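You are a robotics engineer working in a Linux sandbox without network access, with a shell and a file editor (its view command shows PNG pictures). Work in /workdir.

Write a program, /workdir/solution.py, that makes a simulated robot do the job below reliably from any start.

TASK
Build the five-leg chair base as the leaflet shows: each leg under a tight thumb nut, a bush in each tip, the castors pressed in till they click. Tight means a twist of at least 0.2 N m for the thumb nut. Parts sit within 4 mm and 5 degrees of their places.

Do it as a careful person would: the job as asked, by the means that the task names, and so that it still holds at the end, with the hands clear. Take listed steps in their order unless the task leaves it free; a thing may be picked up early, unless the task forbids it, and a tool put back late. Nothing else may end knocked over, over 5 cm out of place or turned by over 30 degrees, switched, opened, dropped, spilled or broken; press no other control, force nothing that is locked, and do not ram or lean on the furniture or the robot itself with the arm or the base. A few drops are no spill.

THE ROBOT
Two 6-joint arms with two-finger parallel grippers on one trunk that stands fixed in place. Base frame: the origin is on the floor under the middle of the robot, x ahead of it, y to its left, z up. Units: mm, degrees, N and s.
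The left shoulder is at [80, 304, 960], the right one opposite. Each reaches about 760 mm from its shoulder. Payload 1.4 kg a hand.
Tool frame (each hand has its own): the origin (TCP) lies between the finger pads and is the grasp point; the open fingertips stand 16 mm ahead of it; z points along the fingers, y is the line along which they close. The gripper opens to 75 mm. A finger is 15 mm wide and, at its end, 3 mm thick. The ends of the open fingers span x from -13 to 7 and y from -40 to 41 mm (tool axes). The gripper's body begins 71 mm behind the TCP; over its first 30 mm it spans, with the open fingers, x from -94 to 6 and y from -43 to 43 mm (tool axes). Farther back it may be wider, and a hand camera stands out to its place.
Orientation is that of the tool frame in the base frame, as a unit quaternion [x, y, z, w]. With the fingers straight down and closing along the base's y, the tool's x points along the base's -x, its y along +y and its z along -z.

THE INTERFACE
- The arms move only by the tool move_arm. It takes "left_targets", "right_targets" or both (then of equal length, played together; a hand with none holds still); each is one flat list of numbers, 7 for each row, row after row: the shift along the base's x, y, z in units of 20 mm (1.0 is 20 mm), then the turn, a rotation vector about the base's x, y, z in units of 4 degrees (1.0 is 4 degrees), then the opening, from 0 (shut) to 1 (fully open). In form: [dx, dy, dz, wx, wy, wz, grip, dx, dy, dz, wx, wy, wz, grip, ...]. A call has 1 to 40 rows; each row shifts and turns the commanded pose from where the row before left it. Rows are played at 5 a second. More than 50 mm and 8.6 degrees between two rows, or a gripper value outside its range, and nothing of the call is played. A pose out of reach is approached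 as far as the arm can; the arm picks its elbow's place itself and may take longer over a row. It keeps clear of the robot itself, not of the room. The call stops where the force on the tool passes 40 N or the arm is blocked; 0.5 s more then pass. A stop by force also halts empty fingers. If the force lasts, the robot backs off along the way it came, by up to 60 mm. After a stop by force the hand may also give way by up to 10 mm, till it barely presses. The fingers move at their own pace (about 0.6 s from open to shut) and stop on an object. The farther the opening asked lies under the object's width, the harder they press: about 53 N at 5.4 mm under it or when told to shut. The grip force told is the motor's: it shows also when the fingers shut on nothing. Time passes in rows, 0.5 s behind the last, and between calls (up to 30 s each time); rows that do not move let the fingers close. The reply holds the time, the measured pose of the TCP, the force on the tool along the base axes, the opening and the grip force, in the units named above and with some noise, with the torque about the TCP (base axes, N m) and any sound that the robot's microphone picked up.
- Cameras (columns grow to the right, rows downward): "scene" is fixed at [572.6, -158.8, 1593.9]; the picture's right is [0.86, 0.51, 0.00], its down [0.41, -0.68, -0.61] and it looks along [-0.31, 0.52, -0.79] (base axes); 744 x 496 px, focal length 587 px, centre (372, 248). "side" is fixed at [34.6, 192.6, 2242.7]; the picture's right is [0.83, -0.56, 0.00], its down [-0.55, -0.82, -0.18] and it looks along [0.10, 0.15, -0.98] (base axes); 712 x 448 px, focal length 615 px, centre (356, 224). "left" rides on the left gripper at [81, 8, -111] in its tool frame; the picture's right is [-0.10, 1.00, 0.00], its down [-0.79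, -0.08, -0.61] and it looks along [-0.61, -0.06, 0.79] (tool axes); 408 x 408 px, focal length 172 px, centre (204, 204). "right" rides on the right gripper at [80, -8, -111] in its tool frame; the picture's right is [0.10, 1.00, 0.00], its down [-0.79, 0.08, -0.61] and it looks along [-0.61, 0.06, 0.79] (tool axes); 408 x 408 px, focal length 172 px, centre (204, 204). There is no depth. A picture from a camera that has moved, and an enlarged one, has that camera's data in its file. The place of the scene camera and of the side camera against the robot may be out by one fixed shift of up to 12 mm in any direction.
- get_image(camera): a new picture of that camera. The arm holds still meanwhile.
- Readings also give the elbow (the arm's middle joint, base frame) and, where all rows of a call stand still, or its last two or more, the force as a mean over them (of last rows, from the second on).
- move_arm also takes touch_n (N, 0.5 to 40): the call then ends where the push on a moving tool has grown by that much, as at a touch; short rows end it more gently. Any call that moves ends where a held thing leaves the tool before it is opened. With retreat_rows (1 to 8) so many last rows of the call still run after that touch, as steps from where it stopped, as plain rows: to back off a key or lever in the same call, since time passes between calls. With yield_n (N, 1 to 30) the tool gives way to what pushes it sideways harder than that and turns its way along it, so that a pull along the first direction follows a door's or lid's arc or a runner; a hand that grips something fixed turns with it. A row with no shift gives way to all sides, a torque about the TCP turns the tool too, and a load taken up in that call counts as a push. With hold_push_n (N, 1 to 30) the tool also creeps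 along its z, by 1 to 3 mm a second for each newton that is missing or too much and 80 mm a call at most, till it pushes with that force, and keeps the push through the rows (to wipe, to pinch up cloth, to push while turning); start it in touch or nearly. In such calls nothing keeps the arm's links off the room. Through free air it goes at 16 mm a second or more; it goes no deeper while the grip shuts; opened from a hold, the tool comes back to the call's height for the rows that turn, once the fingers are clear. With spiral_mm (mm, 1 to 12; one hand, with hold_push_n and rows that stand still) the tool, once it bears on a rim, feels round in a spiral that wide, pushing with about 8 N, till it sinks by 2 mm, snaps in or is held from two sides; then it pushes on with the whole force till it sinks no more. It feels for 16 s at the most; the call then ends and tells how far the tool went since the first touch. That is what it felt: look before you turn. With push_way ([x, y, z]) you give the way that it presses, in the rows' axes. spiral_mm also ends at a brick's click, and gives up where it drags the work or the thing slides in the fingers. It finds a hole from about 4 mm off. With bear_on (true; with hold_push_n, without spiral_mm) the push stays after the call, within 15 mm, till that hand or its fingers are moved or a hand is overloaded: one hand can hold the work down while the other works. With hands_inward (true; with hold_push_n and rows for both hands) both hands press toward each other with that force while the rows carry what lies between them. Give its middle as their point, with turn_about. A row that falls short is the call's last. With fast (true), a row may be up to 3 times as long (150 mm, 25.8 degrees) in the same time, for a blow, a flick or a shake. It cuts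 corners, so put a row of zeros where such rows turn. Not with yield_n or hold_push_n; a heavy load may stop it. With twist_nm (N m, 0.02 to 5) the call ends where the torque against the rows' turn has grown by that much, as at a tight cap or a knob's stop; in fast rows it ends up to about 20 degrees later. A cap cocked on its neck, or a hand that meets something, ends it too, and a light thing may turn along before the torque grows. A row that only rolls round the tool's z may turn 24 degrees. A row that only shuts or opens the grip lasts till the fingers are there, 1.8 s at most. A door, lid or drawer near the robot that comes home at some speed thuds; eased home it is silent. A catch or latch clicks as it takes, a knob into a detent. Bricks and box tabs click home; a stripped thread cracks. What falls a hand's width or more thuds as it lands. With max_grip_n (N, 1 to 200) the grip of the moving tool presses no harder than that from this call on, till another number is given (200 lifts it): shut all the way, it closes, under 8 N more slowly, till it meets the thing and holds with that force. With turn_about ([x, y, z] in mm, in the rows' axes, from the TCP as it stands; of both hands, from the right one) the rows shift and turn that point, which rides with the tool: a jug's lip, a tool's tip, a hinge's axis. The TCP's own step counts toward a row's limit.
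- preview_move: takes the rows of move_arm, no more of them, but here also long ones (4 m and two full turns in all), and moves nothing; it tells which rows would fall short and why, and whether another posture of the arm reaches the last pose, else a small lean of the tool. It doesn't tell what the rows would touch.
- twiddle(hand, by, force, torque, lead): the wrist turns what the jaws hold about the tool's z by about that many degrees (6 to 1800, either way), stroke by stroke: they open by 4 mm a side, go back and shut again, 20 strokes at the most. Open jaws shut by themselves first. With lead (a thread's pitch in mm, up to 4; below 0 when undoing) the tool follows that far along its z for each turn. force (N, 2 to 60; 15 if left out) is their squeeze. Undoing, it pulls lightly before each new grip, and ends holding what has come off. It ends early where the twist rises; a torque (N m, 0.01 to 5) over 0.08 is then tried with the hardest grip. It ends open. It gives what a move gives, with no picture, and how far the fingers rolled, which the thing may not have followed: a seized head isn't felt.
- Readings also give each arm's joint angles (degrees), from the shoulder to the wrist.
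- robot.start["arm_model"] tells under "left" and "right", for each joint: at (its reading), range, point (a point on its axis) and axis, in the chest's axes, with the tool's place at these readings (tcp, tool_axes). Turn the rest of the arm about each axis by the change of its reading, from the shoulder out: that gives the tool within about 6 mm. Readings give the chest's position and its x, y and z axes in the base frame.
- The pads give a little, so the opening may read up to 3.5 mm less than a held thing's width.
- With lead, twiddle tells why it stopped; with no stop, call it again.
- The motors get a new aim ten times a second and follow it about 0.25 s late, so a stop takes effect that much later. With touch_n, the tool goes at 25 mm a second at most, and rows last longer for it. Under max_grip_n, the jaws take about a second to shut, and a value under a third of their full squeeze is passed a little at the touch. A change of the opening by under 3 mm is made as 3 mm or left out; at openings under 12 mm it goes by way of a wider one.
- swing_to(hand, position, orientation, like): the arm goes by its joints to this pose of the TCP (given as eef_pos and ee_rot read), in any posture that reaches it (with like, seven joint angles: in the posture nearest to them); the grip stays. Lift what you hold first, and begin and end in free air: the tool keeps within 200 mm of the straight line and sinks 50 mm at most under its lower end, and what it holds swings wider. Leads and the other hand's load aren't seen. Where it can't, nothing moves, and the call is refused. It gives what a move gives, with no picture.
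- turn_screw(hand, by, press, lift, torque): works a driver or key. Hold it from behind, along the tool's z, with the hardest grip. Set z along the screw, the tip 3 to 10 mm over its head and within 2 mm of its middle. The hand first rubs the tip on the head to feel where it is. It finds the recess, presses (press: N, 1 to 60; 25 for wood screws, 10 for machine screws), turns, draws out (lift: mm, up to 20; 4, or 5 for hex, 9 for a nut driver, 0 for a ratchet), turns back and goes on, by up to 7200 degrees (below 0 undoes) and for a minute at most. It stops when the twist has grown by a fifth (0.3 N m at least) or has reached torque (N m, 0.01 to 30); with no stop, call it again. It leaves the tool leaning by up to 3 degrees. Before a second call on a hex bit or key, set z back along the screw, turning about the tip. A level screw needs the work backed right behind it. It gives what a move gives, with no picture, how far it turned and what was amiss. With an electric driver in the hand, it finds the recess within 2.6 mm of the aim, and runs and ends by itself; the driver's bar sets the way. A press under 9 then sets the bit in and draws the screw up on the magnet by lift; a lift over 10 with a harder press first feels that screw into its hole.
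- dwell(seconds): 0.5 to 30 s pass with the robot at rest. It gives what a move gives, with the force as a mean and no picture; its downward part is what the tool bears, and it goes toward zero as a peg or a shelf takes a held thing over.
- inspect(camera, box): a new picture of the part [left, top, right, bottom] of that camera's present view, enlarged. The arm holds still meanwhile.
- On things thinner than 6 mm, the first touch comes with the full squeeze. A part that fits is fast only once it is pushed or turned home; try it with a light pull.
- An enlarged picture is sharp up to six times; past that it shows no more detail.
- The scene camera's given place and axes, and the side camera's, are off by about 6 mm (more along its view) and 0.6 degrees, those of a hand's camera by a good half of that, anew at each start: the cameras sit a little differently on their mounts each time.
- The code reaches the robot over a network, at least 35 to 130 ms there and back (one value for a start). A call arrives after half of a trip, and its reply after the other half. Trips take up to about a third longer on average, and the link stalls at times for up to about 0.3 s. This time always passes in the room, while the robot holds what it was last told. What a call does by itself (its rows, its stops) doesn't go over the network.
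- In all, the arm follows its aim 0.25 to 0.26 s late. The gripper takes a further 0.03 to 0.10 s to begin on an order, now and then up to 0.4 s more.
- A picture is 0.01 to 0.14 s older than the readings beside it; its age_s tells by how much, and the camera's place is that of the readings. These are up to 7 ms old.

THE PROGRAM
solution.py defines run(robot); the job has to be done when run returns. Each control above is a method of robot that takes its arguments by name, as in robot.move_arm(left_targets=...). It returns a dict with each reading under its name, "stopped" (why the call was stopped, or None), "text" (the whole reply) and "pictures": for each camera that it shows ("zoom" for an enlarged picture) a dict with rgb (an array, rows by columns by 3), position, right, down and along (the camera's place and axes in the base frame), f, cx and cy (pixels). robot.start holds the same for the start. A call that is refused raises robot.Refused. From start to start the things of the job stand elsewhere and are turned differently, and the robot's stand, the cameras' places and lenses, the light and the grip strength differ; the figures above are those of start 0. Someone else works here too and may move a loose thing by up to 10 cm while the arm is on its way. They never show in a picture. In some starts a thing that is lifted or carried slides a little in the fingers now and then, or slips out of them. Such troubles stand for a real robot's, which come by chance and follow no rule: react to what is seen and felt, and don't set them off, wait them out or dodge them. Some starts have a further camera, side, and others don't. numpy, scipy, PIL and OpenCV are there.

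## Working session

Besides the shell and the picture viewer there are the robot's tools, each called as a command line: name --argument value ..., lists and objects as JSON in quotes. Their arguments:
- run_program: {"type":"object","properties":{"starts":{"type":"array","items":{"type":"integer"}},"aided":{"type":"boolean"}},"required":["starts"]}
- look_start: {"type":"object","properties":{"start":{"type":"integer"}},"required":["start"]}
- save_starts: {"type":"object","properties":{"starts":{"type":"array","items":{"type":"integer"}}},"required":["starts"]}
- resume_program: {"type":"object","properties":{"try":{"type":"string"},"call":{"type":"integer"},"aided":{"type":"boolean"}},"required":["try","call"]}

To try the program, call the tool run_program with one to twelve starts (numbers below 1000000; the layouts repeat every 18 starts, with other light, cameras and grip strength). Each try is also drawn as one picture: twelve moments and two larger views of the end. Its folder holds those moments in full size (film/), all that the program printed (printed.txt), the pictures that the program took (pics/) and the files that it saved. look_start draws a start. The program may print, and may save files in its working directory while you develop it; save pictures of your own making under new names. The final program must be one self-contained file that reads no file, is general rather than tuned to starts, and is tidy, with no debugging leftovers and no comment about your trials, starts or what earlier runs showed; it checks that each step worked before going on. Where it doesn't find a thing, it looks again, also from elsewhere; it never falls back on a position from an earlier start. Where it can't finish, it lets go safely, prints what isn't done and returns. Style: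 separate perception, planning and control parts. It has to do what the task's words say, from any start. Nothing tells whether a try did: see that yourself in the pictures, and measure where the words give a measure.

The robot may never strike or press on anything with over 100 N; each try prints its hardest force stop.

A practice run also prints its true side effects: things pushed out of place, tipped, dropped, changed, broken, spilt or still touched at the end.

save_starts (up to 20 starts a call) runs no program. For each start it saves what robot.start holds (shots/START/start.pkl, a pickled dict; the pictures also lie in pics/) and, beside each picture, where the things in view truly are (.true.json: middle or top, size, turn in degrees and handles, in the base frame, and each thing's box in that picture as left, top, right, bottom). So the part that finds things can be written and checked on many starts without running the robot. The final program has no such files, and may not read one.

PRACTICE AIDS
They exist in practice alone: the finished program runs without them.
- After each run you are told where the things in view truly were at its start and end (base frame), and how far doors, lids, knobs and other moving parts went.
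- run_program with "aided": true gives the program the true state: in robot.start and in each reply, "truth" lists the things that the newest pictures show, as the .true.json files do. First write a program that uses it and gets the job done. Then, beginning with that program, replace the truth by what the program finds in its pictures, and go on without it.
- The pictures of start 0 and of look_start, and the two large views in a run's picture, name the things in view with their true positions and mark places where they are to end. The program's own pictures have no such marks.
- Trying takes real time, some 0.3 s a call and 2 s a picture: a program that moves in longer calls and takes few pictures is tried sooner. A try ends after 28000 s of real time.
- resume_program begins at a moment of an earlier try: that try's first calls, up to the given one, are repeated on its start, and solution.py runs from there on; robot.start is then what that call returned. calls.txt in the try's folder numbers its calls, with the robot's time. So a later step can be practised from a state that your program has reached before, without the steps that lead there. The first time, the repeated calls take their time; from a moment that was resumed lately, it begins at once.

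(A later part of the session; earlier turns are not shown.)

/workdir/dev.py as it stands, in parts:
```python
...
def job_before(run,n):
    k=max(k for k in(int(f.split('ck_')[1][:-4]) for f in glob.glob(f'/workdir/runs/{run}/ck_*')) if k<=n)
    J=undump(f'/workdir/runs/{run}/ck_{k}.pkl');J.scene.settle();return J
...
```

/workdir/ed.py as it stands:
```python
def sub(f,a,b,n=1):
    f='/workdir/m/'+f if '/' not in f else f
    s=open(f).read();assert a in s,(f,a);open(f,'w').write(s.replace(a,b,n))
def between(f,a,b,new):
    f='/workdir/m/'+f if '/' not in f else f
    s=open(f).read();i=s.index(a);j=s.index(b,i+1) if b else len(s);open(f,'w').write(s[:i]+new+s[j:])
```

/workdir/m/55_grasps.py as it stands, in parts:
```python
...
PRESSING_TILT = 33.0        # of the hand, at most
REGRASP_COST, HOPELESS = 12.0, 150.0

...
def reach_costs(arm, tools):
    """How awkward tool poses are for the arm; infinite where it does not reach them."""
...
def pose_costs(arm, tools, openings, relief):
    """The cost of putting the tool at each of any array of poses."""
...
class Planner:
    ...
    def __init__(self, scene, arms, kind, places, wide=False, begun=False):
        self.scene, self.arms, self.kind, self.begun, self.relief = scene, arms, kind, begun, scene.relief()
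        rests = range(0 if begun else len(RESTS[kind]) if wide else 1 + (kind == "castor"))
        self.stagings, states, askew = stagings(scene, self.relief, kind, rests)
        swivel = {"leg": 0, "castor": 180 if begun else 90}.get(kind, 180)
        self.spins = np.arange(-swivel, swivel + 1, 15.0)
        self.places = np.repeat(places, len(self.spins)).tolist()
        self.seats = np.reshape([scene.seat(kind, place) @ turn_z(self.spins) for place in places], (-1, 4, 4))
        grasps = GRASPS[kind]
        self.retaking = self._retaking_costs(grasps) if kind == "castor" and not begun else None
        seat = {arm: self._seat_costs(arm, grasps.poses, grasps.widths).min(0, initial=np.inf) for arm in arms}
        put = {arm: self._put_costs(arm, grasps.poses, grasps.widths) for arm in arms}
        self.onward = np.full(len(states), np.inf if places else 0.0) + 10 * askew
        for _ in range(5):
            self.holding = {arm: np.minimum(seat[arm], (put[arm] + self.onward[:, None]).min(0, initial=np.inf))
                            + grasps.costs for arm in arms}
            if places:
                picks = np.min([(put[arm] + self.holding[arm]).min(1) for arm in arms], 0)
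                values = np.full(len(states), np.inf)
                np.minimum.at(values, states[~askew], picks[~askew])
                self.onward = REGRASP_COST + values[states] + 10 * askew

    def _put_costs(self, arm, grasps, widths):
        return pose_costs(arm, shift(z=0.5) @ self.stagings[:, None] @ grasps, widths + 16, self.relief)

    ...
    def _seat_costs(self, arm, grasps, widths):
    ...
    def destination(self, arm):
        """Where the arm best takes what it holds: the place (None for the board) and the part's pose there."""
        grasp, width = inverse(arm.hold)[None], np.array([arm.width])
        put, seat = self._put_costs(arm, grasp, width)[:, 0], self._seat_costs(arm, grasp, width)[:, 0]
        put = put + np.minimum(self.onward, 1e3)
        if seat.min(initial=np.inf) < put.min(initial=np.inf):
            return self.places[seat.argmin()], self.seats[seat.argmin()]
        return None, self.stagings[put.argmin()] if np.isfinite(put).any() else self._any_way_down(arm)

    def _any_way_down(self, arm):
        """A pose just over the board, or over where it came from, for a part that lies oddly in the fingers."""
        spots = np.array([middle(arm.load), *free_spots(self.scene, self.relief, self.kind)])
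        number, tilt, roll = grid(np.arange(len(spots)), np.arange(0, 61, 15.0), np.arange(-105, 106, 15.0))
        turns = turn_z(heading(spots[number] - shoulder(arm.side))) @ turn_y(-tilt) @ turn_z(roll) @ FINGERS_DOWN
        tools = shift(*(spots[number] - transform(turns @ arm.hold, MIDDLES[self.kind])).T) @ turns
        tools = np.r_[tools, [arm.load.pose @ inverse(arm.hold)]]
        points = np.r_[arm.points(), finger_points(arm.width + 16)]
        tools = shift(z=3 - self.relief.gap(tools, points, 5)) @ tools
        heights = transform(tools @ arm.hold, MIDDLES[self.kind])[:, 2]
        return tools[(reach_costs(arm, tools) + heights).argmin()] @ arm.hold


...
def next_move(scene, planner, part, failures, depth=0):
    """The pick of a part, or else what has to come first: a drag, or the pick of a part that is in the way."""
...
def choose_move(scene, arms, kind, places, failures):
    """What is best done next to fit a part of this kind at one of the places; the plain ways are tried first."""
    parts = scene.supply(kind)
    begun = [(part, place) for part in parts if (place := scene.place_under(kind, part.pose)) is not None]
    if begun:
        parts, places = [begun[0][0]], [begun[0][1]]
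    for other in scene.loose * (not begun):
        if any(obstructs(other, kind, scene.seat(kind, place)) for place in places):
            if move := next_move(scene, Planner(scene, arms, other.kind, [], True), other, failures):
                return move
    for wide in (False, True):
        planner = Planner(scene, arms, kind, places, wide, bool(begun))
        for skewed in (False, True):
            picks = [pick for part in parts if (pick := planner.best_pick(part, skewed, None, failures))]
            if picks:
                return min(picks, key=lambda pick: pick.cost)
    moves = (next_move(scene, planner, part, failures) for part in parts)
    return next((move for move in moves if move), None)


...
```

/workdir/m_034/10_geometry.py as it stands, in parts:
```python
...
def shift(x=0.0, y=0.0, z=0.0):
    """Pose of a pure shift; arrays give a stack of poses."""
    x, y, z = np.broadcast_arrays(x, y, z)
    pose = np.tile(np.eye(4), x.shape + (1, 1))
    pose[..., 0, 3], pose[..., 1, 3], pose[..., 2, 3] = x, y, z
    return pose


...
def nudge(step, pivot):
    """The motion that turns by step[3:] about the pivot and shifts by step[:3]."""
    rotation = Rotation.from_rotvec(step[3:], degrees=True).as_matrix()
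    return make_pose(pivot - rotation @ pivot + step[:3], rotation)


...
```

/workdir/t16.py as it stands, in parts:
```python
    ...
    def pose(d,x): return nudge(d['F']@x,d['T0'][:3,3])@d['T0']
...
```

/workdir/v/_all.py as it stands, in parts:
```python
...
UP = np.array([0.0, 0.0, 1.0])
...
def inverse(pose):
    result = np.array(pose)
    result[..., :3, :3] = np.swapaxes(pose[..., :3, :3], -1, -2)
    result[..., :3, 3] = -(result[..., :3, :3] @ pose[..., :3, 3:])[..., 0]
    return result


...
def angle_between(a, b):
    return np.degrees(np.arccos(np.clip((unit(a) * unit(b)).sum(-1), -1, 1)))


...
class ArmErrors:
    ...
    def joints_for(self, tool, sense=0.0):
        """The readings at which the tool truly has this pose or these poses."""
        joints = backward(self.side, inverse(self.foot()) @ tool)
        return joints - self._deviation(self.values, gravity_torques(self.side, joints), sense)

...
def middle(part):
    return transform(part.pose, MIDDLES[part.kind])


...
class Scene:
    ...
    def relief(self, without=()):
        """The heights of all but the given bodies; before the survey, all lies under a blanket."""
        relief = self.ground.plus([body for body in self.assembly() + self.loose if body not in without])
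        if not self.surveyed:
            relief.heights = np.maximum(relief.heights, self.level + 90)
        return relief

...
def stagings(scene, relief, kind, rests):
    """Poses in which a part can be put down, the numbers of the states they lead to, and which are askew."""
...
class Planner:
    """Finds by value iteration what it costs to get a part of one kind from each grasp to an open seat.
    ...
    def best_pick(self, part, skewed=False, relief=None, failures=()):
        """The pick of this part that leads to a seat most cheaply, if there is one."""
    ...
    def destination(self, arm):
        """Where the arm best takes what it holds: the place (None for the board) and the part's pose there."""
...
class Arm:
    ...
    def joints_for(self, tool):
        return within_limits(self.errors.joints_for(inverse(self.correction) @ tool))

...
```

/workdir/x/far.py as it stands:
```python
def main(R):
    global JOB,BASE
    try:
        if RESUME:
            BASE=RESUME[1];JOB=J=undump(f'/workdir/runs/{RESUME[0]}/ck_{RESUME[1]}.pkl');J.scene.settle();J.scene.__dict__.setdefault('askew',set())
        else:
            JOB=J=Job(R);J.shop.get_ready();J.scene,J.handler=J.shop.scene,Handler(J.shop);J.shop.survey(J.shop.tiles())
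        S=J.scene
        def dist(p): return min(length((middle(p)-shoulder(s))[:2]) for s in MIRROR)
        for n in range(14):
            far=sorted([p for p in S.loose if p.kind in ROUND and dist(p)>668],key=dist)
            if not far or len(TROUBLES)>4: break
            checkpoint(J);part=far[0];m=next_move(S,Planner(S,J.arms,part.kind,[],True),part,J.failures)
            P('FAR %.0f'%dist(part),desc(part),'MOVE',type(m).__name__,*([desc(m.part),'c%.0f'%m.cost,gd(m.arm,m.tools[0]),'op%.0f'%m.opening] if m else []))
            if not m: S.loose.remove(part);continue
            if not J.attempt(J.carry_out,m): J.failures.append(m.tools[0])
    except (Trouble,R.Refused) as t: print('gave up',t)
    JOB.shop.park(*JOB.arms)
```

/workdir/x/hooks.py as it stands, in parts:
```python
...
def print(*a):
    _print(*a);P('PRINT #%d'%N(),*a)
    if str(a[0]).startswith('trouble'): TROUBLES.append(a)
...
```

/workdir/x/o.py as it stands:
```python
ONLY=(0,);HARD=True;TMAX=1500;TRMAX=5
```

View /workdir/v/a.png

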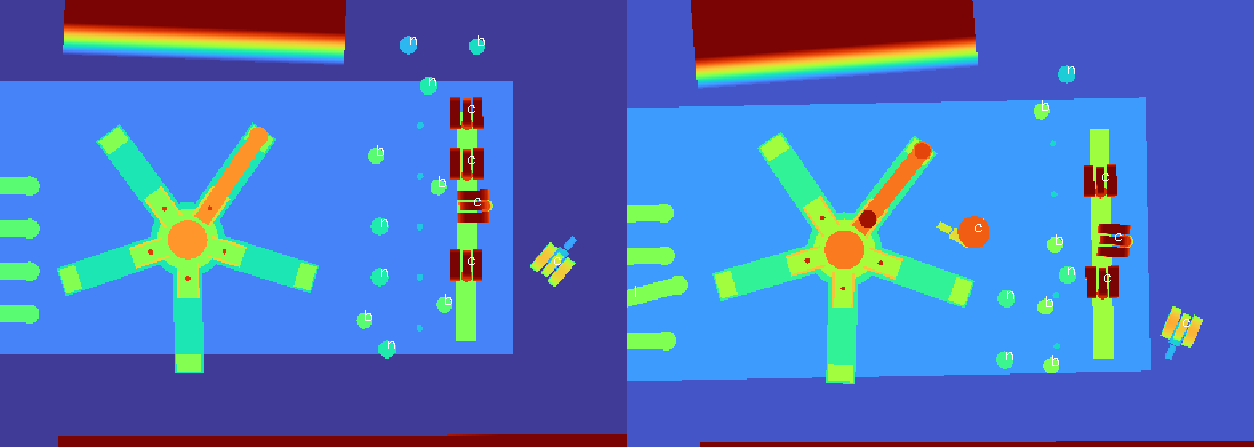

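```bash
cd /workdir && grep -n "RESTS" m/*.py | head; grep -n -i "castor" m/20_models.py m/35_search.py m/40_parts.py | cut -c1-170; grep -n "^RESTS" -B14 -A10 m/[234]*.py | cut -c1-170 | head -50
```

```text
m/40_parts.py:13:RESTS = {kind: np.array([shift(z=height) @ turn @ shift(*-MIDDLES[kind]) for turn, height in ways])
m/40_parts.py:102:    return [np.concatenate([spun(kind, shift(end) @ rest, step) for end in ends]) for rest in RESTS[kind]]
m/55_grasps.py:135:        rest, first = RESTS[kind][number], len(rows)
m/55_grasps.py:174:        rests = range(0 if begun else len(RESTS[kind]) if wide else 1 + (kind == "castor"))
m/20_models.py:20:CASTOR_STEM = 21.2
m/20_models.py:21:CASTOR_AXLE = np.array([16.8, 0.0, 30.7])
m/20_models.py:182:    """The twin wheels of a castor and the hood between them, round their centre, the axle along y."""
m/20_models.py:195:def castor_shape():
m/20_models.py:196:    """A castor, stem down and axle along y; the origin is the root of the stem."""
m/20_models.py:197:    shape = wheels_shape(CASTOR_AXLE)
m/20_models.py:198:    shape.rod(0, (-CASTOR_STEM, 0), 5.4)
m/20_models.py:199:    shape.outline(0, (-CASTOR_STEM + 2, 0), 5.4, 8)
m/20_models.py:202:    shape.circles(0, [(-CASTOR_STEM, 4.4, 10), (-16.1, 5.4, 8), (0, 7.4, 10), (1.8, 9, 16), (33.7, 9, 16)])
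m/20_models.py:237:          "bush": bush_shape(), "castor": castor_shape(), "wheels": wheels_shape(),
m/40_parts.py:7:ORDER = ("leg", "nut", "bush", "castor")
m/40_parts.py:10:           "castor": CASTOR_AXLE}
m/40_parts.py:11:SIZES = {"leg": 90.0, "nut": 15.0, "bush": 20.0, "castor": 50.0}       # of a ball round the middle
m/40_parts.py:18:             "castor": [(turn_y(47.3), 26), (turn_y(-88), 25.6), (turn_x(90), 24.4), (turn_x(-90), 24.4)]}.items()}
m/40_parts.py:125:    """Which poses of a castor have its stem neither buried nor in the air with nothing under it."""
m/40_parts.py:127:    stems = transform(poses, [[0, 0, 3 - CASTOR_STEM], [0, 0, -5], [0, 0, 15]])
m/40_parts.py:128:    over_axle = stems[:, 0, 2] - transform(poses, CASTOR_AXLE)[:, 2]
m/40_parts.py:133:def castor_on(views, wheels, screens):
m/40_parts.py:134:    """The castor that has its wheels at this pose, by a search for its stem all round the axle."""
m/40_parts.py:136:    poses = wheels @ turn_y(spin) @ turn_z(flip) @ shift(*-CASTOR_AXLE)
m/40_parts.py:137:    scores = rate_poses(views, SHAPES["castor"], poses, np.zeros((1, 3)), 3.0)[:, 0]
m/40_parts.py:139:    return most_telling(fit_part(views, "castor", poses[k], loosely(2, 3), screens) for k in np.argsort(-scores)[:3])
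m/40_parts.py:147:        return castor_on(views, wheels.pose, screens) if wheels.support > 0.4 else wheels
m/40_parts.py:179:    if part.kind == "castor":
m/40_parts.py:180:        found = fit_part(views, "castor", part.pose, np.diag([4, 4, 1, 2, 2, 6]), screens)
m/40_parts.py:183:        other = castor_on(views, found.pose @ shift(*CASTOR_AXLE), screens)
m/40_parts.py:220:def racked_castor(views, hole, screens):
m/40_parts.py:221:    """The castor that stands in the rack's hole at this place, or None."""
m/40_parts.py:223:    scores = rate_poses(views, SHAPES["castor"], poses, np.zeros((1, 3)), 3.0)
m/40_parts.py:224:    part = fit_part(views, "castor", poses[scores.argmax()], np.diag([0.3, 0.3, 0.1, 1, 1, 6]), screens)
m/40_parts.py:274:    for homes, finder in ((RACK_HOLES, racked_castor), (PEGS, pegged_bush)):
m/40_parts.py-1-
m/40_parts.py-2-
m/40_parts.py-3-# =============================================================================
m/40_parts.py-4-# Perception: finding and telling apart the loose parts
m/40_parts.py-5-# =============================================================================
m/40_parts.py-6-
m/40_parts.py-7-ORDER = ("leg", "nut", "bush", "castor")
m/40_parts.py-8-ROUND = ("nut", "bush")
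m/40_parts.py-9-MIDDLES = {"leg": np.array([0, 0, 11.0]), "nut": np.array([0, 0, 11.0]), "bush": np.array([0, 0, 19.0]),
m/40_parts.py-10-           "castor": CASTOR_AXLE}
m/40_parts.py-11-SIZES = {"leg": 90.0, "nut": 15.0, "bush": 20.0, "castor": 50.0}       # of a ball round the middle
m/40_parts.py-12-# The ways in which a part can lie, as a turn and the height of its middle; the handiest comes first.
m/40_parts.py:13:RESTS = {kind: np.array([shift(z=height) @ turn @ shift(*-MIDDLES[kind]) for turn, height in ways])
m/40_parts.py-14-         for kind, ways in {
m/40_parts.py-15-             "leg": [(turn_x(0), 11), (turn_x(90), 13.2), (turn_x(180), 11), (turn_x(270), 13.2)],
m/40_parts.py-16-             "nut": [(turn_x(0), 11), (turn_y(90), 13.3), (turn_x(180), 5)],
m/40_parts.py-17-             "bush": [(turn_x(0), 19), (turn_y(77.3), 12.3), (turn_x(180), 3)],
m/40_parts.py-18-             "castor": [(turn_y(47.3), 26), (turn_y(-88), 25.6), (turn_x(90), 24.4), (turn_x(-90), 24.4)]}.items()}
m/40_parts.py-19-
m/40_parts.py-20-
m/40_parts.py-21-def middle(part):
m/40_parts.py-22-    return transform(part.pose, MIDDLES[part.kind])
m/40_parts.py-23-
```

```bash
cd /workdir && cat > t38.py <<'E'
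from dev import *
import time
def gd(arm,T):
    q=arm.errors.joints_for(T);return '%s t%.0f J5%+.0f J6%+.0f el%.0f'%(arm.side[0],angle_between(T[:3,2],-UP),q[4]-90,q[5],q[2])
for run,n in(('041_start48',350),('041_start48',370)):
    J=job_before(run,n);S=J.scene;S.askew=set()
    part=[p for p in S.loose if p.kind=='castor' and p not in S.skip][0]
    for wide in (0,1):
        t=time.time();pl=Planner(S,J.arms,'castor',S.only,wide);t1=time.time()-t
        tilts=angle_between(pl.stagings[:,:3,2],UP).round()
        print('onward by tilt',{int(k):round(pl.onward[tilts==k].min()) if np.isfinite(pl.onward[tilts==k].min()) else None for k in np.unique(tilts)})
        for sk in (0,1):
            t=time.time();m=pl.best_pick(part,bool(sk));print(n,wide,sk,m and (round(m.cost),gd(m.arm,m.tools[0])),'%.1f %.1f'%(t1,time.time()-t))
            if m:
                a=m.arm;a.hold=m.hold;a.width=m.width;a.load=m.part;place,pose=pl.destination(a);a.load=None
                print('    ',place,'t%.0f'%angle_between(pose[:3,2],UP),pose[:3,3].round(),gd(a,pose@inverse(a.hold)))
E
python t38.py
```

```text
onward by tilt {47: 21, 88: 126}
350 0 0 None 1.2 0.0
350 0 1 (144, 'r t35 J5-36 J6+73 el39') 1.2 0.0
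     None t88 [289.  11. 760.] r t60 J5-13 J6-10 el150
onward by tilt {15: 31, 47: 21, 88: 50, 90: 50}
350 1 0 (39, 'r t50 J5-21 J6-21 el104') 2.3 0.0
     None t15 [297.  55. 776.] r t42 J5-40 J6+36 el52
350 1 1 (39, 'r t50 J5-21 J6-21 el104') 2.3 0.0
     None t15 [297.  55. 776.] r t42 J5-40 J6+36 el52
onward by tilt {47: 21, 88: 126}
370 0 0 (117, 'r t27 J5-28 J6+90 el59') 1.1 0.0
     0 t0 [594.  78. 806.] r t60 J5-18 J6-13 el69
370 0 1 (117, 'r t27 J5-28 J6+90 el59') 1.1 0.1
     0 t0 [594.  78. 806.] r t60 J5-18 J6-13 el69
onward by tilt {15: 31, 47: 21, 88: 50, 90: 50}
370 1 0 (47, 'r t47 J5-48 J6-87 el60') 2.2 0.0
     None t15 [273.  49. 776.] r t55 J5-54 J6+66 el79
370 1 1 (46, 'r t39 J5-37 J6+96 el85') 2.2 0.1
     None t15 [453. -20. 776.] r t65 J5-11 J6-7 el135
```

```bash
cd /workdir && python - <<'E'
from ed import *
between('m/55_grasps.py','''    for wide in (False, True):
        planner = Planner(scene, arms, kind, places, wide, bool(begun))''','''    moves = (next_move(''','''    best = None
    for wide in (False, True):
        planner = Planner(scene, arms, kind, places, wide, bool(begun))
        for skewed in (False, True):
            picks = [best] + [planner.best_pick(part, skewed, None, failures) for part in parts]
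            best = min(filter(None, picks), key=lambda pick: pick.cost, default=None)
            if best and best.cost < FAIR:
                return best
    if best:
        return best
''')
sub('m/55_grasps.py','REGRASP_COST, HOPELESS = 12.0, 150.0','REGRASP_COST, FAIR, HOPELESS = 12.0, 30.0, 150.0')
E
sed -n '/^def choose_move/,/^# ====/p' m/55_grasps.py; echo "RESUME=('041_start41',183)" > x/r.py; python build.py x/hooks.py x/r.py x/far.py; cat build.py; grep -h "MOVE" runs/034_*/out.txt | awk '{print $3, $(NF-6)}' | sed 's/ c/ /' | awk '{a[$1]=a[$1]" "$2} END{for(k in a) print k, a[k]}' | cut -c1-400
```

```text
def choose_move(scene, arms, kind, places, failures):
    """What is best done next to fit a part of this kind at one of the places; the plain ways are tried first."""
    parts = scene.supply(kind)
    begun = [(part, place) for part in parts if (place := scene.place_under(kind, part.pose)) is not None]
    if begun:
        parts, places = [begun[0][0]], [begun[0][1]]
    for other in scene.loose * (not begun):
        if any(obstructs(other, kind, scene.seat(kind, place)) for place in places):
            if move := next_move(scene, Planner(scene, arms, other.kind, [], True), other, failures):
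                return move
    best = None
    for wide in (False, True):
        planner = Planner(scene, arms, kind, places, wide, bool(begun))
        for skewed in (False, True):
            picks = [best] + [planner.best_pick(part, skewed, None, failures) for part in parts]
            best = min(filter(None, picks), key=lambda pick: pick.cost, default=None)
            if best and best.cost < FAIR:
                return best
    if best:
        return best
    moves = (next_move(scene, planner, part, failures) for part in parts)
    return next((move for move in moves if move), None)


# =============================================================================
import sys,glob,os
src=''.join(open(f).read() for f in sorted(glob.glob('/workdir/m/*.py')))
if len(sys.argv)>1: src+='\n'+open('/workdir/devrun.py').read()+'\n'+''.join(open(f).read()+'\n' for f in sys.argv[1:])
open('/workdir/solution.py','w').write(src)
compile(src,'solution.py','exec')
castor  23 39 53 39 39 9 20 8 8 33 9 8 9 14 8 7 12 50 11 8 8 9 58 9 1 9 10 12 12 12 12 54 44 56 42 28 14
nut  1 19 0 12 0 16 17 16 0 14 0 0 16 0 1 -1 5 -30 -25 -28 -26 21 0 17 0 14 0 0 -19 -29 52 43 0 15 0 -33 -34 -31 31 0 13 0 18 20 0
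leg  6 0 10 9 4 14 1 9 2 46 3 6 24 13 2 15 19 1 14 19 4 13 1 15 1 1 19 28 3 8 26 4 3 3 2
bush  0 2 2 6 41 14 13 21 16 50 0 6 2 8 10 2 32 6 0 -43 -43 27 22 14 18 9 22 41 9 8 0 16
```

resume_program --try "041_start41" --call 183 --aided true

```text
start 41: the program ran to its end; ended at 574 s after 112 calls; force stops 0; side effects: none; picture: runs/043_start41/film.png
truly, at the start (base frame, mm): base hub middle [490.0, 200.0, 779.0], turned -90.0 degrees; base leg middle [345.0, 544.0, 760.0], turned -90.0 degrees; castor bush middle [336.0, -27.0, 760.0], turned -3.0 degrees; base leg middle [409.0, 544.0, 760.0], turned -90.0 degrees; castor bush middle [360.0, -147.0, 760.0], turned 40.0 degrees; base leg middle [473.0, 544.0, 760.0], turned -90.0 degrees; castor bush middle [747.0, -195.0, 751.0], turned 67.0 degrees; base leg middle [537.0, 544.0, 760.0], turned -90.0 degrees; castor bush middle [536.0, -137.0, 760.0], turned 71.0 degrees; base leg middle [618.0, 499.0, 760.0], turned -94.0 degrees; castor bush middle [583.0, -44.0, 760.0], turned -148.0 degrees; thumb nut middle [293.0, -61.0, 757.0], turned -94.0 degrees; braked castor middle [433.0, -319.0, 762.0], turned -131.0 degrees; thumb nut middle [401.0, -50.0, 757.0], turned -90.0 degrees; braked castor middle [416.0, -180.0, 788.0], turned 0.0 degrees; thumb nut middle [477.0, -50.0, 757.0], turned -90.0 degrees
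truly, at the end (base frame, mm): base hub middle [444.0, 237.0, 779.0], turned -89.0 degrees; base leg middle [345.0, 544.0, 760.0], turned -90.0 degrees; castor bush middle [336.0, -27.0, 760.0], turned -3.0 degrees; base leg middle [409.0, 544.0, 760.0], turned -90.0 degrees; castor bush middle [360.0, -147.0, 760.0], turned 40.0 degrees; base leg middle [473.0, 544.0, 760.0], turned -90.0 degrees; castor bush middle [318.0, 33.0, 760.0], turned 97.0 degrees; base leg middle [537.0, 544.0, 760.0], turned -90.0 degrees; castor bush middle [536.0, -137.0, 760.0], turned 71.0 degrees; base leg middle [554.0, 170.0, 786.0], turned -34.0 degrees; castor bush middle [583.0, -44.0, 760.0], turned -148.0 degrees; thumb nut middle [293.0, -61.0, 757.0], turned -94.0 degrees; braked castor middle [433.0, -319.0, 762.0], turned -131.0 degrees; thumb nut middle [401.0, -50.0, 757.0], turned -90.0 degrees; braked castor middle [416.0, -180.0, 788.0], turned 0.0 degrees; thumb nut middle [477.0, -50.0, 757.0], turned -90.0 degrees
```

```bash
cd /workdir; cut -c1-220 runs/043_start41/out.txt
```

```text
CK 183 t335 cpu1
FAR 699 bush [ 751 -195  759] t0 71/0.65 MOVE Pick bush [ 751 -195  759] t0 71/0.65 c20 r t53 J5-10 J6+4 el40 op42
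  recheck #187 True 0.89 [-0.2 -0.3 0.0 0.0 0.0 0.0] 
  lower #189 [-0.6 -3.0 -2.3] [-0.9 -0.4 -0.3]
  grasp w23.5/24.1 [1.4 0.0 -0.0 0.0 5.1 0.0]
  held #193 0.95 [-2.1 -3.4 0.3 -21.7 2.9 -27.8] 
  dest None [321.  35. 749.] t0 r t56 J5+4 J6+15 el144
  held #196 0.94 [-0.1 0.1 0.3 -0.3 0.2 0.4] 
  lower #197 [0.4 -0.6 0.1]
  recheck #202 True 0.95 [-0.2 0.6 0.0 0.0 0.0 0.0] 
CK 202 t373 cpu5
FAR 723 nut [753 -92 751] t0 75/0.78 MOVE Pick nut [ 692 -122  760] t0 53/0.67 c18 r t53 J5+38 J6+33 el42 op37
  recheck #205 True 0.78 [0.9 -0.2 0.0 0.0 0.0 0.0] 
  lower #206 [0.6 -1.2 -1.3]
  grasp w25.5/26.2 [1.4 0.0 -2.1 0.0 2.8 0.0]
  held #210 0.77 [-0.9 0.1 0.4 -0.0 2.4 0.0] 
  dest None [321. 107. 749.] t0 r t55 J5-1 J6-2 el128
  held #213 0.66 [0.4 -0.0 0.4 0.1 0.1 -0.1] 
  lower #214 [-0.0 -0.6 -1.0]
  recheck #219 True 0.77 [1.7 1.9 0.7 0.6 -0.3 0.6] 
CK 219 t404 cpu11
FAR 723 nut [753 -92 751] t0 75/0.78 MOVE Pick castor [ 651 -180  804] t0 117/0.70 c2 r t30 J5+7 J6+10 el52 op67
  recheck #222 True 0.94 [-2.2 0.6 0.9 -0.0 -0.4 -5.4] 
  lower #224 [1.2 -1.7 1.5] [-0.7 -0.2 -0.7]
  grasp w48.5/48.6 [-0.6 0.0 -1.0 0.0 0.1 0.0]
  held #228 0.96 [-3.5 -0.5 2.1 0.7 -4.9 -0.6] 
  dest None [ 373. -102.  766.] t47 r t22 J5+21 J6-67 el95
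  held #231 0.91 [-0.1 -0.1 0.1 0.2 -0.1 0.1] 
  lower #233 [-0.8 0.9 1.8] [-1.0 -0.8 1.6]
  recheck #238 True 0.95 [0.5 -3.1 0.3 0.6 0.1 -0.3] 
CK 238 t444 cpu17
FAR 723 nut [753 -92 751] t0 75/0.78 MOVE Drag nut [753 -92 751] t0 75/0.78 c14 r t57 J5+4 J6-88 el33 op0
  recheck #241 True 0.83 [-0.5 0.6 0.0 0.0 0.0 0.0] 
  recheck #248 True 0.78 [8.0 -1.7 0.0 0.0 0.0 0.0] 
  drag plan [-35.0 -1.0] went [-27.4 -2.1 0.0 0.0 0.0 0.0] [-0.5 -2.5 -3.4] [1.1 -0.9 3.3]
CK 248 t467 cpu20
FAR 697 nut [726 -94 751] t0 75/0.78 MOVE Pick nut [726 -94 751] t0 75/0.78 c15 r t50 J5+16 J6+13 el30 op44
  recheck #251 True 0.70 [0.7 -0.3 0.0 0.0 0.0 0.0] 
  lower #258 [-1.2 1.8 -1.9] [0.7 -2.6 -2.2] [-2.3 -1.8 -3.5] [1.8 -0.1 4.9] [-4.3 -0.0 -3.8] [3.5 -0.5 -2.8] [-1.6 1.3 -3.5]
  grasp w26.5/26.2 [-2.6 -0.0 -1.6 -0.0 -0.3 -0.0]
  held #262 0.74 [-1.5 -0.6 -0.6 0.2 3.2 -0.3] 
  dest None [728. -85. 758.] t64 r t45 J5-2 J6+87 el47
  held #265 0.74 [-0.2 -0.0 0.0 0.4 -0.2 -0.5] 
  lower #268 [-2.5 -0.3 -4.9] [-2.9 -1.9 -8.2] [1.6 -0.4 -1.2]
  recheck #273 True 0.86 [-3.3 6.2 -15.4 -20.0 76.6 -113.3] 
CK 273 t523 cpu24
FAR 702 nut [727 -79 753] t1 76/0.86 MOVE Pick nut [727 -79 753] t1 76/0.86 c12 r t50 J5+3 J6+2 el30 op44
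  recheck #276 True 0.65 [-3.4 -1.9 0.0 0.0 0.0 0.0] 
  lower #281 [-0.9 -1.4 -2.4] [2.0 -0.7 2.8] [-2.2 -0.2 -5.2] [-2.1 -1.8 -4.0] [0.6 -0.5 -3.0]
  grasp w25.5/26.2 [-0.4 0.0 -3.2 0.0 0.1 0.0]
  held #285 0.69 [0.6 0.2 -0.3 -0.0 4.3 0.0] 
  dest None [369. 143. 749.] t0 r t54 J5+12 J6+7 el111
  held #288 0.85 [0.2 0.2 0.5 0.2 0.4 -0.3] 
  lower #289 [0.1 -0.8 -0.9]
  recheck #294 True 0.72 [7.9 6.7 0.0 0.0 0.0 0.0] 
END t574 cpu28
```

```bash
cd /workdir && python - <<'E'
from ed import *
f='m/55_grasps.py'
sub(f,'''put = {arm: self._put_costs(arm, grasps.poses, grasps.widths) for arm in arms}''','''put = {arm: self._put_costs(arm, self.stagings, grasps.poses, grasps.widths) for arm in arms}''')
sub(f,'''    def _put_costs(self, arm, grasps, widths):
        return pose_costs(arm, shift(z=0.5) @ self.stagings[:, None] @ grasps, widths + 16, self.relief)''','''    def _put_costs(self, arm, poses, grasps, widths):
        return pose_costs(arm, shift(z=0.5) @ poses[..., None, :, :] @ grasps, widths + 16, self.relief)''')
between(f,'''        grasp, width = inverse(arm.hold)[None], np.array([arm.width])''','''    def _any_way_down''','''        grasp, width, drops = inverse(arm.hold)[None], np.array([arm.width]), np.array([[0], [2], [4.5]])
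        poses = shift(z=drops) @ self.stagings
        put = self._put_costs(arm, poses, grasp, width)[..., 0] + np.minimum(self.onward, 1e3) + 3 * drops
        seat = self._seat_costs(arm, grasp, width)[:, 0]
        if seat.min(initial=np.inf) < put.min(initial=np.inf):
            return self.places[seat.argmin()], self.seats[seat.argmin()]
        return None, poses.reshape(-1, 4, 4)[put.argmin()] if np.isfinite(put).any() else self._any_way_down(arm)

''')
sub(f,'''        return tools[(reach_costs(arm, tools) + heights).argmin()] @ arm.hold''','''        return tools[(reach_costs(arm, tools) + heights + 25 * (np.r_[number, 0] == 0)).argmin()] @ arm.hold''')
E
cat m/10_geometry.py | sed -n 1,60p; cat > t39.py <<'E'
from dev import *
def gd(arm,T):
    q=arm.errors.joints_for(T);return '%s t%.0f J5%+.0f J6%+.0f el%.0f'%(arm.side[0],angle_between(T[:3,2],-UP),q[4]-90,q[5],q[2])
J=job_before('043_start41',248);S=J.scene
part=[p for p in S.loose if p.kind=='nut' and middle(p)[0]>715][0]
pl=Planner(S,J.arms,'nut',[],True);m=pl.best_pick(part,True);a=m.arm
a.hold=nudge(np.array([-4.1,-.6,-2.2,0,3,0]),m.hold[:3,3])@m.hold;a.width=26;a.load=part;S.loose.remove(part);pl.relief=S.relief()
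for pose in pl.destination(a)[1],pl._any_way_down(a): print(pose[:3,3].round(1),angle_between(pose[:3,2],UP),gd(a,pose@inverse(a.hold)))
E
python t39.py
```

```text
# =============================================================================
# Geometry
# =============================================================================

UP = np.array([0.0, 0.0, 1.0])


def shift(x=0.0, y=0.0, z=0.0):
    """Pose of a pure shift; arrays give a stack of poses."""
    x, y, z = np.broadcast_arrays(x, y, z)
    pose = np.tile(np.eye(4), x.shape + (1, 1))
    pose[..., 0, 3], pose[..., 1, 3], pose[..., 2, 3] = x, y, z
    return pose


def _turn(angle, i, j):
    angle = np.radians(angle)
    pose = np.tile(np.eye(4), np.shape(angle) + (1, 1))
    pose[..., i, i] = pose[..., j, j] = np.cos(angle)
    pose[..., j, i] = np.sin(angle)
    pose[..., i, j] = -np.sin(angle)
    return pose


def turn_x(angle):
    return _turn(angle, 1, 2)


def turn_y(angle):
    return _turn(angle, 2, 0)


def turn_z(angle):
    return _turn(angle, 0, 1)


def make_pose(position, rotation):
    pose = np.eye(4)
    pose[:3, :3], pose[:3, 3] = rotation, position
    return pose


def inverse(pose):
    result = np.array(pose)
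    result[..., :3, :3] = np.swapaxes(pose[..., :3, :3], -1, -2)
    result[..., :3, 3] = -(result[..., :3, :3] @ pose[..., :3, 3:])[..., 0]
    return result


def transform(pose, points):
    """Points (n, 3) under a pose or a stack of poses; a single point stays one."""
    points = np.asarray(points, float)
    if points.ndim == 1:
        return pose[..., :3, :3] @ points + pose[..., :3, 3]
    return points @ np.swapaxes(pose[..., :3, :3], -1, -2) + pose[..., None, :3, 3]


def nudge(step, pivot):
    """The motion that turns by step[3:] about the pivot and shifts by step[:3]."""
[357.  143.1 750.9] 0.0 r t53 J5+13 J6+9 el112
[470.   27.3 757.2] 46.79114857652937 r t15 J5-0 J6+56 el67
```

```bash
cd /workdir && echo "TMAX=4500;TRMAX=12" > x/o.py && python build.py x/hooks.py x/o.py && rm -rf m_044 && cp -r m m_044
```

```text
(no output)
```

run_program --starts '[57,59,61,64,68,60]' --aided true

```text
start 57: the program ran to its end; ended at 2945 s after 1444 calls; force stops 6, the hardest at 55 N; side effects: none; picture: runs/044_start57/film.png
truly, at the start (base frame, mm): base hub middle [490.0, 200.0, 779.0], turned -90.0 degrees; base leg middle [345.0, 544.0, 760.0], turned -90.0 degrees; castor bush middle [325.0, -110.0, 760.0], turned -90.0 degrees; base leg middle [409.0, 544.0, 760.0], turned -90.0 degrees; castor bush middle [401.0, -110.0, 760.0], turned -90.0 degrees; base leg middle [473.0, 544.0, 760.0], turned -90.0 degrees; castor bush middle [465.0, -94.0, 760.0], turned 167.0 degrees; base leg middle [537.0, 544.0, 760.0], turned -90.0 degrees; castor bush middle [672.0, -89.0, 760.0], turned 146.0 degrees; base leg middle [601.0, 544.0, 760.0], turned -90.0 degrees; castor bush middle [756.0, -71.0, 751.0], turned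 -50.0 degrees; thumb nut middle [345.0, -52.0, 757.0], turned 162.0 degrees; braked castor middle [364.0, -258.0, 765.0], turned 160.0 degrees; thumb nut middle [403.0, -30.0, 757.0], turned 166.0 degrees; braked castor middle [416.0, -180.0, 788.0], turned 0.0 degrees; thumb nut middle [477.0, -50.0, 757.0], turned -90.0 degrees
truly, at the end (base frame, mm): base hub middle [451.0, 215.0, 779.0], turned -89.0 degrees; base leg middle [344.0, 214.0, 786.0], turned -180.0 degrees; castor bush middle [402.0, 393.0, 792.0], turned -179.0 degrees; base leg middle [424.0, 327.0, 786.0], turned 109.0 degrees; castor bush middle [274.0, 213.0, 792.0], turned -55.0 degrees; base leg middle [560.0, 285.0, 786.0], turned 35.0 degrees; castor bush middle [406.0, 35.0, 792.0], turned 116.0 degrees; base leg middle [427.0, 101.0, 786.0], turned -108.0 degrees; castor bush middle [616.0, 325.0, 792.0], turned -124.0 degrees; base leg middle [560.0, 148.0, 786.0], turned -34.0 degrees; castor bush middle [618.0, 109.0, 792.0], turned 17.0 degrees; thumb nut middle [445.0, 270.0, 805.0], turned 34.0 degrees; braked castor middle [365.0, -259.0, 765.0], turned 161.0 degrees; thumb nut middle [446.0, 159.0, 805.0], turned 17.0 degrees; braked castor middle [402.0, 22.0, 818.0], turned -107.0 degrees; thumb nut middle [511.0, 181.0, 805.0], turned -93.0 degrees
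trouble: the leg does not sit at its place
trouble: the leg does not sit at its place
trouble: the leg does not sit at its place
trouble: the leg does not sit at its place
trouble: the leg does not sit at its place
trouble: the nut slipped out of the fingers
trouble: the nut slipped out of the fingers
trouble: the bush does not sit at its place
trouble: the bush does not show in the fingers
trouble: the hand met something on its way down
trouble: the castor does not sit at its place
trouble: the castor does not sit at its place
capped
not done: 4 of the 5 places lack their castor

start 59: the program ran to its end; ended at 3168 s after 1537 calls; force stops 3, the hardest at 57 N; side effects: none; picture: runs/044_start59/film.png
truly, at the start (base frame, mm): base hub middle [490.0, 200.0, 779.0], turned -90.0 degrees; base leg middle [345.0, 544.0, 760.0], turned -90.0 degrees; castor bush middle [336.0, -27.0, 760.0], turned -3.0 degrees; base leg middle [409.0, 544.0, 760.0], turned -90.0 degrees; castor bush middle [360.0, -147.0, 760.0], turned 40.0 degrees; base leg middle [473.0, 544.0, 760.0], turned -90.0 degrees; castor bush middle [747.0, -195.0, 751.0], turned 67.0 degrees; base leg middle [537.0, 544.0, 760.0], turned -90.0 degrees; castor bush middle [536.0, -137.0, 760.0], turned 71.0 degrees; base leg middle [618.0, 499.0, 760.0], turned -94.0 degrees; castor bush middle [583.0, -44.0, 760.0], turned -148.0 degrees; thumb nut middle [293.0, -61.0, 757.0], turned -94.0 degrees; braked castor middle [433.0, -319.0, 762.0], turned -131.0 degrees; thumb nut middle [401.0, -50.0, 757.0], turned -90.0 degrees; braked castor middle [416.0, -180.0, 788.0], turned 0.0 degrees; thumb nut middle [477.0, -50.0, 757.0], turned -90.0 degrees
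truly, at the end (base frame, mm): base hub middle [447.0, 242.0, 779.0], turned -91.0 degrees; base leg middle [423.0, 129.0, 786.0], turned -108.0 degrees; castor bush middle [402.0, 63.0, 792.0], turned 39.0 degrees; base leg middle [341.0, 244.0, 786.0], turned 179.0 degrees; castor bush middle [404.0, 420.0, 792.0], turned 35.0 degrees; base leg middle [425.0, 355.0, 786.0], turned 107.0 degrees; castor bush middle [613.0, 349.0, 792.0], turned 71.0 degrees; base leg middle [555.0, 172.0, 786.0], turned -36.0 degrees; castor bush middle [611.0, 131.0, 792.0], turned 108.0 degrees; base leg middle [557.0, 310.0, 786.0], turned 35.0 degrees; castor bush middle [272.0, 245.0, 792.0], turned -109.0 degrees; thumb nut middle [506.0, 207.0, 805.0], turned 127.0 degrees; braked castor middle [258.0, 245.0, 818.0], turned 179.0 degrees; thumb nut middle [507.0, 275.0, 805.0], turned -65.0 degrees; braked castor middle [400.0, 434.0, 818.0], turned 106.0 degrees; thumb nut middle [443.0, 297.0, 805.0], turned 50.0 degrees
trouble: the leg does not sit at its place
trouble: the nut slipped out of the fingers
trouble: the castor does not sit at its place
trouble: the castor does not sit at its place
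trouble: the castor slipped out of the fingers
trouble: the castor has slid in the fingers
trouble: the hub is not where it was
trouble: the castor does not sit at its place

start 61: the program ran to its end; ended at 3645 s after 1682 calls; force stops 3, the hardest at 48 N; side effects: none; picture: runs/044_start61/film.png
truly, at the start (base frame, mm): base hub middle [490.0, 250.0, 779.0], turned -90.0 degrees; base leg middle [345.0, 594.0, 760.0], turned -90.0 degrees; castor bush middle [340.0, -55.0, 760.0], turned -65.0 degrees; base leg middle [409.0, 594.0, 760.0], turned -90.0 degrees; castor bush middle [401.0, -60.0, 760.0], turned -90.0 degrees; base leg middle [473.0, 594.0, 760.0], turned -90.0 degrees; castor bush middle [451.0, -75.0, 760.0], turned 129.0 degrees; base leg middle [537.0, 594.0, 760.0], turned -90.0 degrees; castor bush middle [568.0, -22.0, 760.0], turned -6.0 degrees; base leg middle [601.0, 594.0, 760.0], turned -90.0 degrees; castor bush middle [745.0, -28.0, 751.0], turned 8.0 degrees; thumb nut middle [325.0, 0.0, 757.0], turned -90.0 degrees; braked castor middle [326.0, -199.0, 772.0], turned 139.0 degrees; thumb nut middle [408.0, -15.0, 757.0], turned 179.0 degrees; braked castor middle [416.0, -130.0, 788.0], turned 0.0 degrees; thumb nut middle [490.0, -16.0, 757.0], turned -132.0 degrees
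truly, at the end (base frame, mm): base hub middle [463.0, 262.0, 779.0], turned -89.0 degrees; base leg middle [441.0, 148.0, 786.0], turned -106.0 degrees; castor bush middle [422.0, 81.0, 792.0], turned -65.0 degrees; base leg middle [357.0, 261.0, 786.0], turned -179.0 degrees; castor bush middle [416.0, 440.0, 792.0], turned -35.0 degrees; base leg middle [570.0, 333.0, 786.0], turned 37.0 degrees; castor bush middle [288.0, 260.0, 792.0], turned 56.0 degrees; base leg middle [438.0, 375.0, 786.0], turned 109.0 degrees; castor bush middle [625.0, 374.0, 792.0], turned 36.0 degrees; base leg middle [572.0, 193.0, 786.0], turned -36.0 degrees; castor bush middle [627.0, 153.0, 792.0], turned 72.0 degrees; thumb nut middle [523.0, 228.0, 805.0], turned 134.0 degrees; braked castor middle [692.0, 376.0, 772.0], turned 145.0 degrees; thumb nut middle [457.0, 317.0, 805.0], turned -77.0 degrees; braked castor middle [412.0, 453.0, 818.0], turned 108.0 degrees; thumb nut middle [522.0, 296.0, 805.0], turned -107.0 degrees
trouble: the leg does not sit at its place
trouble: the leg slipped out of the fingers
trouble: the nut slipped out of the fingers
trouble: the castor does not sit at its place
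trouble: the castor does not sit at its place
trouble: the castor is not where it was
trouble: the castor is not where it was
trouble: the fingers missed the castor
not done: 2 of the 5 places lack their castor

start 64: the program ran to its end; ended at 3124 s after 1441 calls; force stops 4, the hardest at 40 N; side effects: none; picture: runs/044_start64/film.png
truly, at the start (base frame, mm): base hub middle [490.0, 250.0, 779.0], turned -90.0 degrees; base leg middle [345.0, 594.0, 760.0], turned -90.0 degrees; castor bush middle [349.0, -53.0, 760.0], turned -78.0 degrees; base leg middle [409.0, 594.0, 760.0], turned -90.0 degrees; castor bush middle [409.0, -80.0, 760.0], turned 124.0 degrees; base leg middle [473.0, 594.0, 760.0], turned -90.0 degrees; castor bush middle [477.0, -60.0, 760.0], turned -90.0 degrees; base leg middle [537.0, 594.0, 760.0], turned -90.0 degrees; castor bush middle [528.0, -60.0, 760.0], turned -61.0 degrees; base leg middle [595.0, 621.0, 760.0], turned -92.0 degrees; castor bush middle [759.0, -92.0, 751.0], turned -40.0 degrees; thumb nut middle [325.0, 0.0, 757.0], turned -90.0 degrees; braked castor middle [461.0, -210.0, 770.0], turned 64.0 degrees; thumb nut middle [376.0, 6.0, 757.0], turned -55.0 degrees; braked castor middle [416.0, -130.0, 788.0], turned 0.0 degrees; thumb nut middle [455.0, -13.0, 757.0], turned -31.0 degrees
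truly, at the end (base frame, mm): base hub middle [458.0, 244.0, 779.0], turned -93.0 degrees; base leg middle [429.0, 132.0, 786.0], turned -111.0 degrees; castor bush middle [420.0, 425.0, 792.0], turned 164.0 degrees; base leg middle [352.0, 250.0, 786.0], turned 177.0 degrees; castor bush middle [405.0, 68.0, 792.0], turned -162.0 degrees; base leg middle [439.0, 359.0, 786.0], turned 106.0 degrees; castor bush middle [283.0, 253.0, 792.0], turned 178.0 degrees; base leg middle [571.0, 309.0, 786.0], turned 32.0 degrees; castor bush middle [630.0, 345.0, 792.0], turned -3.0 degrees; base leg middle [563.0, 169.0, 786.0], turned -39.0 degrees; castor bush middle [617.0, 125.0, 792.0], turned -65.0 degrees; thumb nut middle [516.0, 208.0, 805.0], turned 129.0 degrees; braked castor middle [434.0, -227.0, 761.0], turned 60.0 degrees; thumb nut middle [456.0, 300.0, 805.0], turned 156.0 degrees; braked castor middle [375.0, 24.0, 789.0], turned 81.0 degrees; thumb nut middle [413.0, 246.0, 805.0], turned 1.0 degrees
trouble: the bush does not sit at its place
trouble: the left arm was stopped in row 11 (left hand): the force on the tool passed its limit at 40 N (the readings are from after the stop); the commanded pose is now the measured one
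trouble: the left arm was stopped in row 10 (left hand): the force on the tool passed its limit at 40 N (the readings are from after the stop); the commanded pose is now the measured one
trouble: the bush did not follow the fingers
trouble: the hub does not show
trouble: the hub is not where it was
trouble: the bush does not find its way in
trouble: the hub is not where it was
trouble: the leg does not show under the bush
trouble: the castor is not where it was
trouble: the castor does not sit at its place
trouble: the castor has slid in the fingers
trouble: the hub is not where it was
trouble: the hub is not where it was
trouble: the hub is not where it was
py", line 2371, in visit
    tool = lookout(arm, transform(scene.seat(kind, place), MIDDLES[kind]), 260, aside, scene.relief())
                                  ~~~~~~~~~~^^^^^^^^^^^^^
  File "solution.py", line 1324, in seat
    return shift(*self.fitted["bush", place].position + BUSH_HEIGHT * UP) @ turn_z(heading(spoke[:3, 0]))
                  ~~~~~~~~~~~^^^^^^^^^^^^^^^
KeyError: ('bush', 2)

start 68: the program ran to its end; ended at 3409 s after 1637 calls; force stops 18, the hardest at 54 N; side effects: star castor wheel is still touched; picture: runs/044_start68/film.png
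truly, at the start (base frame, mm): base hub middle [490.0, 200.0, 779.0], turned -90.0 degrees; base leg middle [345.0, 544.0, 760.0], turned -90.0 degrees; castor bush middle [310.0, -109.0, 760.0], turned -117.0 degrees; base leg middle [409.0, 544.0, 760.0], turned -90.0 degrees; castor bush middle [377.0, -109.0, 760.0], turned 138.0 degrees; base leg middle [473.0, 544.0, 760.0], turned -90.0 degrees; castor bush middle [459.0, -123.0, 760.0], turned -113.0 degrees; base leg middle [553.0, 562.0, 760.0], turned -93.0 degrees; castor bush middle [750.0, -60.0, 751.0], turned -167.0 degrees; base leg middle [601.0, 544.0, 760.0], turned -90.0 degrees; castor bush middle [720.0, 4.0, 750.0], turned 119.0 degrees; thumb nut middle [319.0, -63.0, 757.0], turned -179.0 degrees; braked castor middle [340.0, -180.0, 788.0], turned 0.0 degrees; thumb nut middle [376.0, -60.0, 757.0], turned -33.0 degrees; braked castor middle [416.0, -180.0, 788.0], turned 0.0 degrees; thumb nut middle [444.0, -40.0, 757.0], turned -16.0 degrees
truly, at the end (base frame, mm): base hub middle [466.0, 210.0, 779.0], turned -93.0 degrees; base leg middle [359.0, 215.0, 786.0], turned 177.0 degrees; castor bush middle [291.0, 219.0, 792.0], turned 177.0 degrees; base leg middle [447.0, 324.0, 786.0], turned 105.0 degrees; castor bush middle [429.0, 390.0, 792.0], turned 33.0 degrees; base leg middle [435.0, 98.0, 786.0], turned -111.0 degrees; castor bush middle [411.0, 34.0, 792.0], turned 98.0 degrees; base leg middle [579.0, 273.0, 786.0], turned 33.0 degrees; castor bush middle [623.0, 89.0, 792.0], turned -148.0 degrees; base leg middle [570.0, 133.0, 786.0], turned -40.0 degrees; castor bush middle [711.0, 19.0, 750.0], turned 109.0 degrees; thumb nut middle [527.0, 240.0, 805.0],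 turned -142.0 degrees; braked castor middle [406.0, 21.0, 818.0], turned -111.0 degrees; thumb nut middle [464.0, 265.0, 805.0], turned 1.0 degrees; braked castor middle [426.0, 404.0, 818.0], turned 105.0 degrees; thumb nut middle [524.0, 172.0, 805.0], turned 8.0 degrees
trouble: the leg is not where it was
trouble: the bush is not where it was
trouble: the bush is not where it was
trouble: the bush is not where it was
trouble: the bush is not where it was
trouble: the hand met something on its way down
trouble: the hand met something on its way down
trouble: the castor does not sit at its place
trouble: the castor does not sit at its place
trouble: the castor does not sit at its place
trouble: the bush does not show under the castor
trouble: the castor has slid in the fingers
trouble: the left arm was stopped in row 7 (left hand): the force on the tool passed its limit at 40 N (the readings are from after the stop); the commanded pose is now the measured one
trouble: the left arm was stopped in row 4 (left hand): the force on the tool passed its limit at 40 N (the readings are from after the stop); the commanded pose is now the measured one
trouble: the left arm was stopped in row 6 (left hand): the force on the tool passed its limit at 40 N (the readings are from after the stop); the commanded pose is now the measured one
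trouble: the left arm was stopped in row 5 (left hand): the force on the tool passed its limit at 40 N (the readings are from after the stop); the commanded pose is now the measured one
gave up the hands do not get clear
not done: 1 of the 5 places lack their bush
not done: 2 of the 5 places lack their castor

start 60: the program ran to its end; ended at 3155 s after 1508 calls; force stops 6, the hardest at 51 N; side effects: star castor on the floor; picture: runs/044_start60/film.png
truly, at the start (base frame, mm): base hub middle [490.0, 250.0, 779.0], turned -90.0 degrees; base leg middle [345.0, 594.0, 760.0], turned -90.0 degrees; castor bush middle [325.0, -60.0, 760.0], turned -90.0 degrees; base leg middle [409.0, 594.0, 760.0], turned -90.0 degrees; castor bush middle [660.0, -149.0, 760.0], turned 172.0 degrees; base leg middle [473.0, 594.0, 760.0], turned -90.0 degrees; castor bush middle [429.0, -74.0, 760.0], turned 45.0 degrees; base leg middle [537.0, 594.0, 760.0], turned -90.0 degrees; castor bush middle [553.0, -60.0, 760.0], turned -90.0 degrees; base leg middle [601.0, 594.0, 760.0], turned -90.0 degrees; castor bush middle [511.0, -72.0, 760.0], turned -23.0 degrees; thumb nut middle [325.0, 0.0, 757.0], turned -90.0 degrees; braked castor middle [296.0, -175.0, 773.0], turned 5.0 degrees; thumb nut middle [411.0, 16.0, 757.0], turned -17.0 degrees; braked castor middle [416.0, -130.0, 788.0], turned 0.0 degrees; thumb nut middle [462.0, 4.0, 757.0], turned 40.0 degrees
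truly, at the end (base frame, mm): base hub middle [458.0, 266.0, 779.0], turned -90.0 degrees; base leg middle [432.0, 154.0, 786.0], turned -109.0 degrees; castor bush middle [283.0, 268.0, 792.0], turned -37.0 degrees; base leg middle [351.0, 267.0, 786.0], turned 179.0 degrees; castor bush middle [660.0, -149.0, 760.0], turned 172.0 degrees; base leg middle [434.0, 379.0, 786.0], turned 108.0 degrees; castor bush middle [409.0, 89.0, 792.0], turned 127.0 degrees; base leg middle [568.0, 334.0, 786.0], turned 34.0 degrees; castor bush middle [625.0, 373.0, 792.0], turned -38.0 degrees; base leg middle [565.0, 195.0, 786.0], turned -36.0 degrees; castor bush middle [620.0, 154.0, 792.0], turned 36.0 degrees; thumb nut middle [517.0, 231.0, 805.0], turned -63.0 degrees; braked castor middle [636.0, 381.0, 818.0], turned 36.0 degrees; thumb nut middle [518.0, 299.0, 805.0], turned 67.0 degrees; braked castor middle [632.0, 146.0, 818.0], turned -37.0 degrees; thumb nut middle [413.0, 266.0, 805.0], turned 59.0 degrees
trouble: the leg slipped out of the fingers
trouble: the castor does not sit at its place
trouble: the hand met something on its way down
trouble: the castor did not stay where it was put
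trouble: the castor does not sit at its place
trouble: the castor does not sit at its place
not done: 1 of the 5 places lack their nut
not done: 1 of the 5 places lack their bush
not done: 1 of the 5 places lack their castor
```

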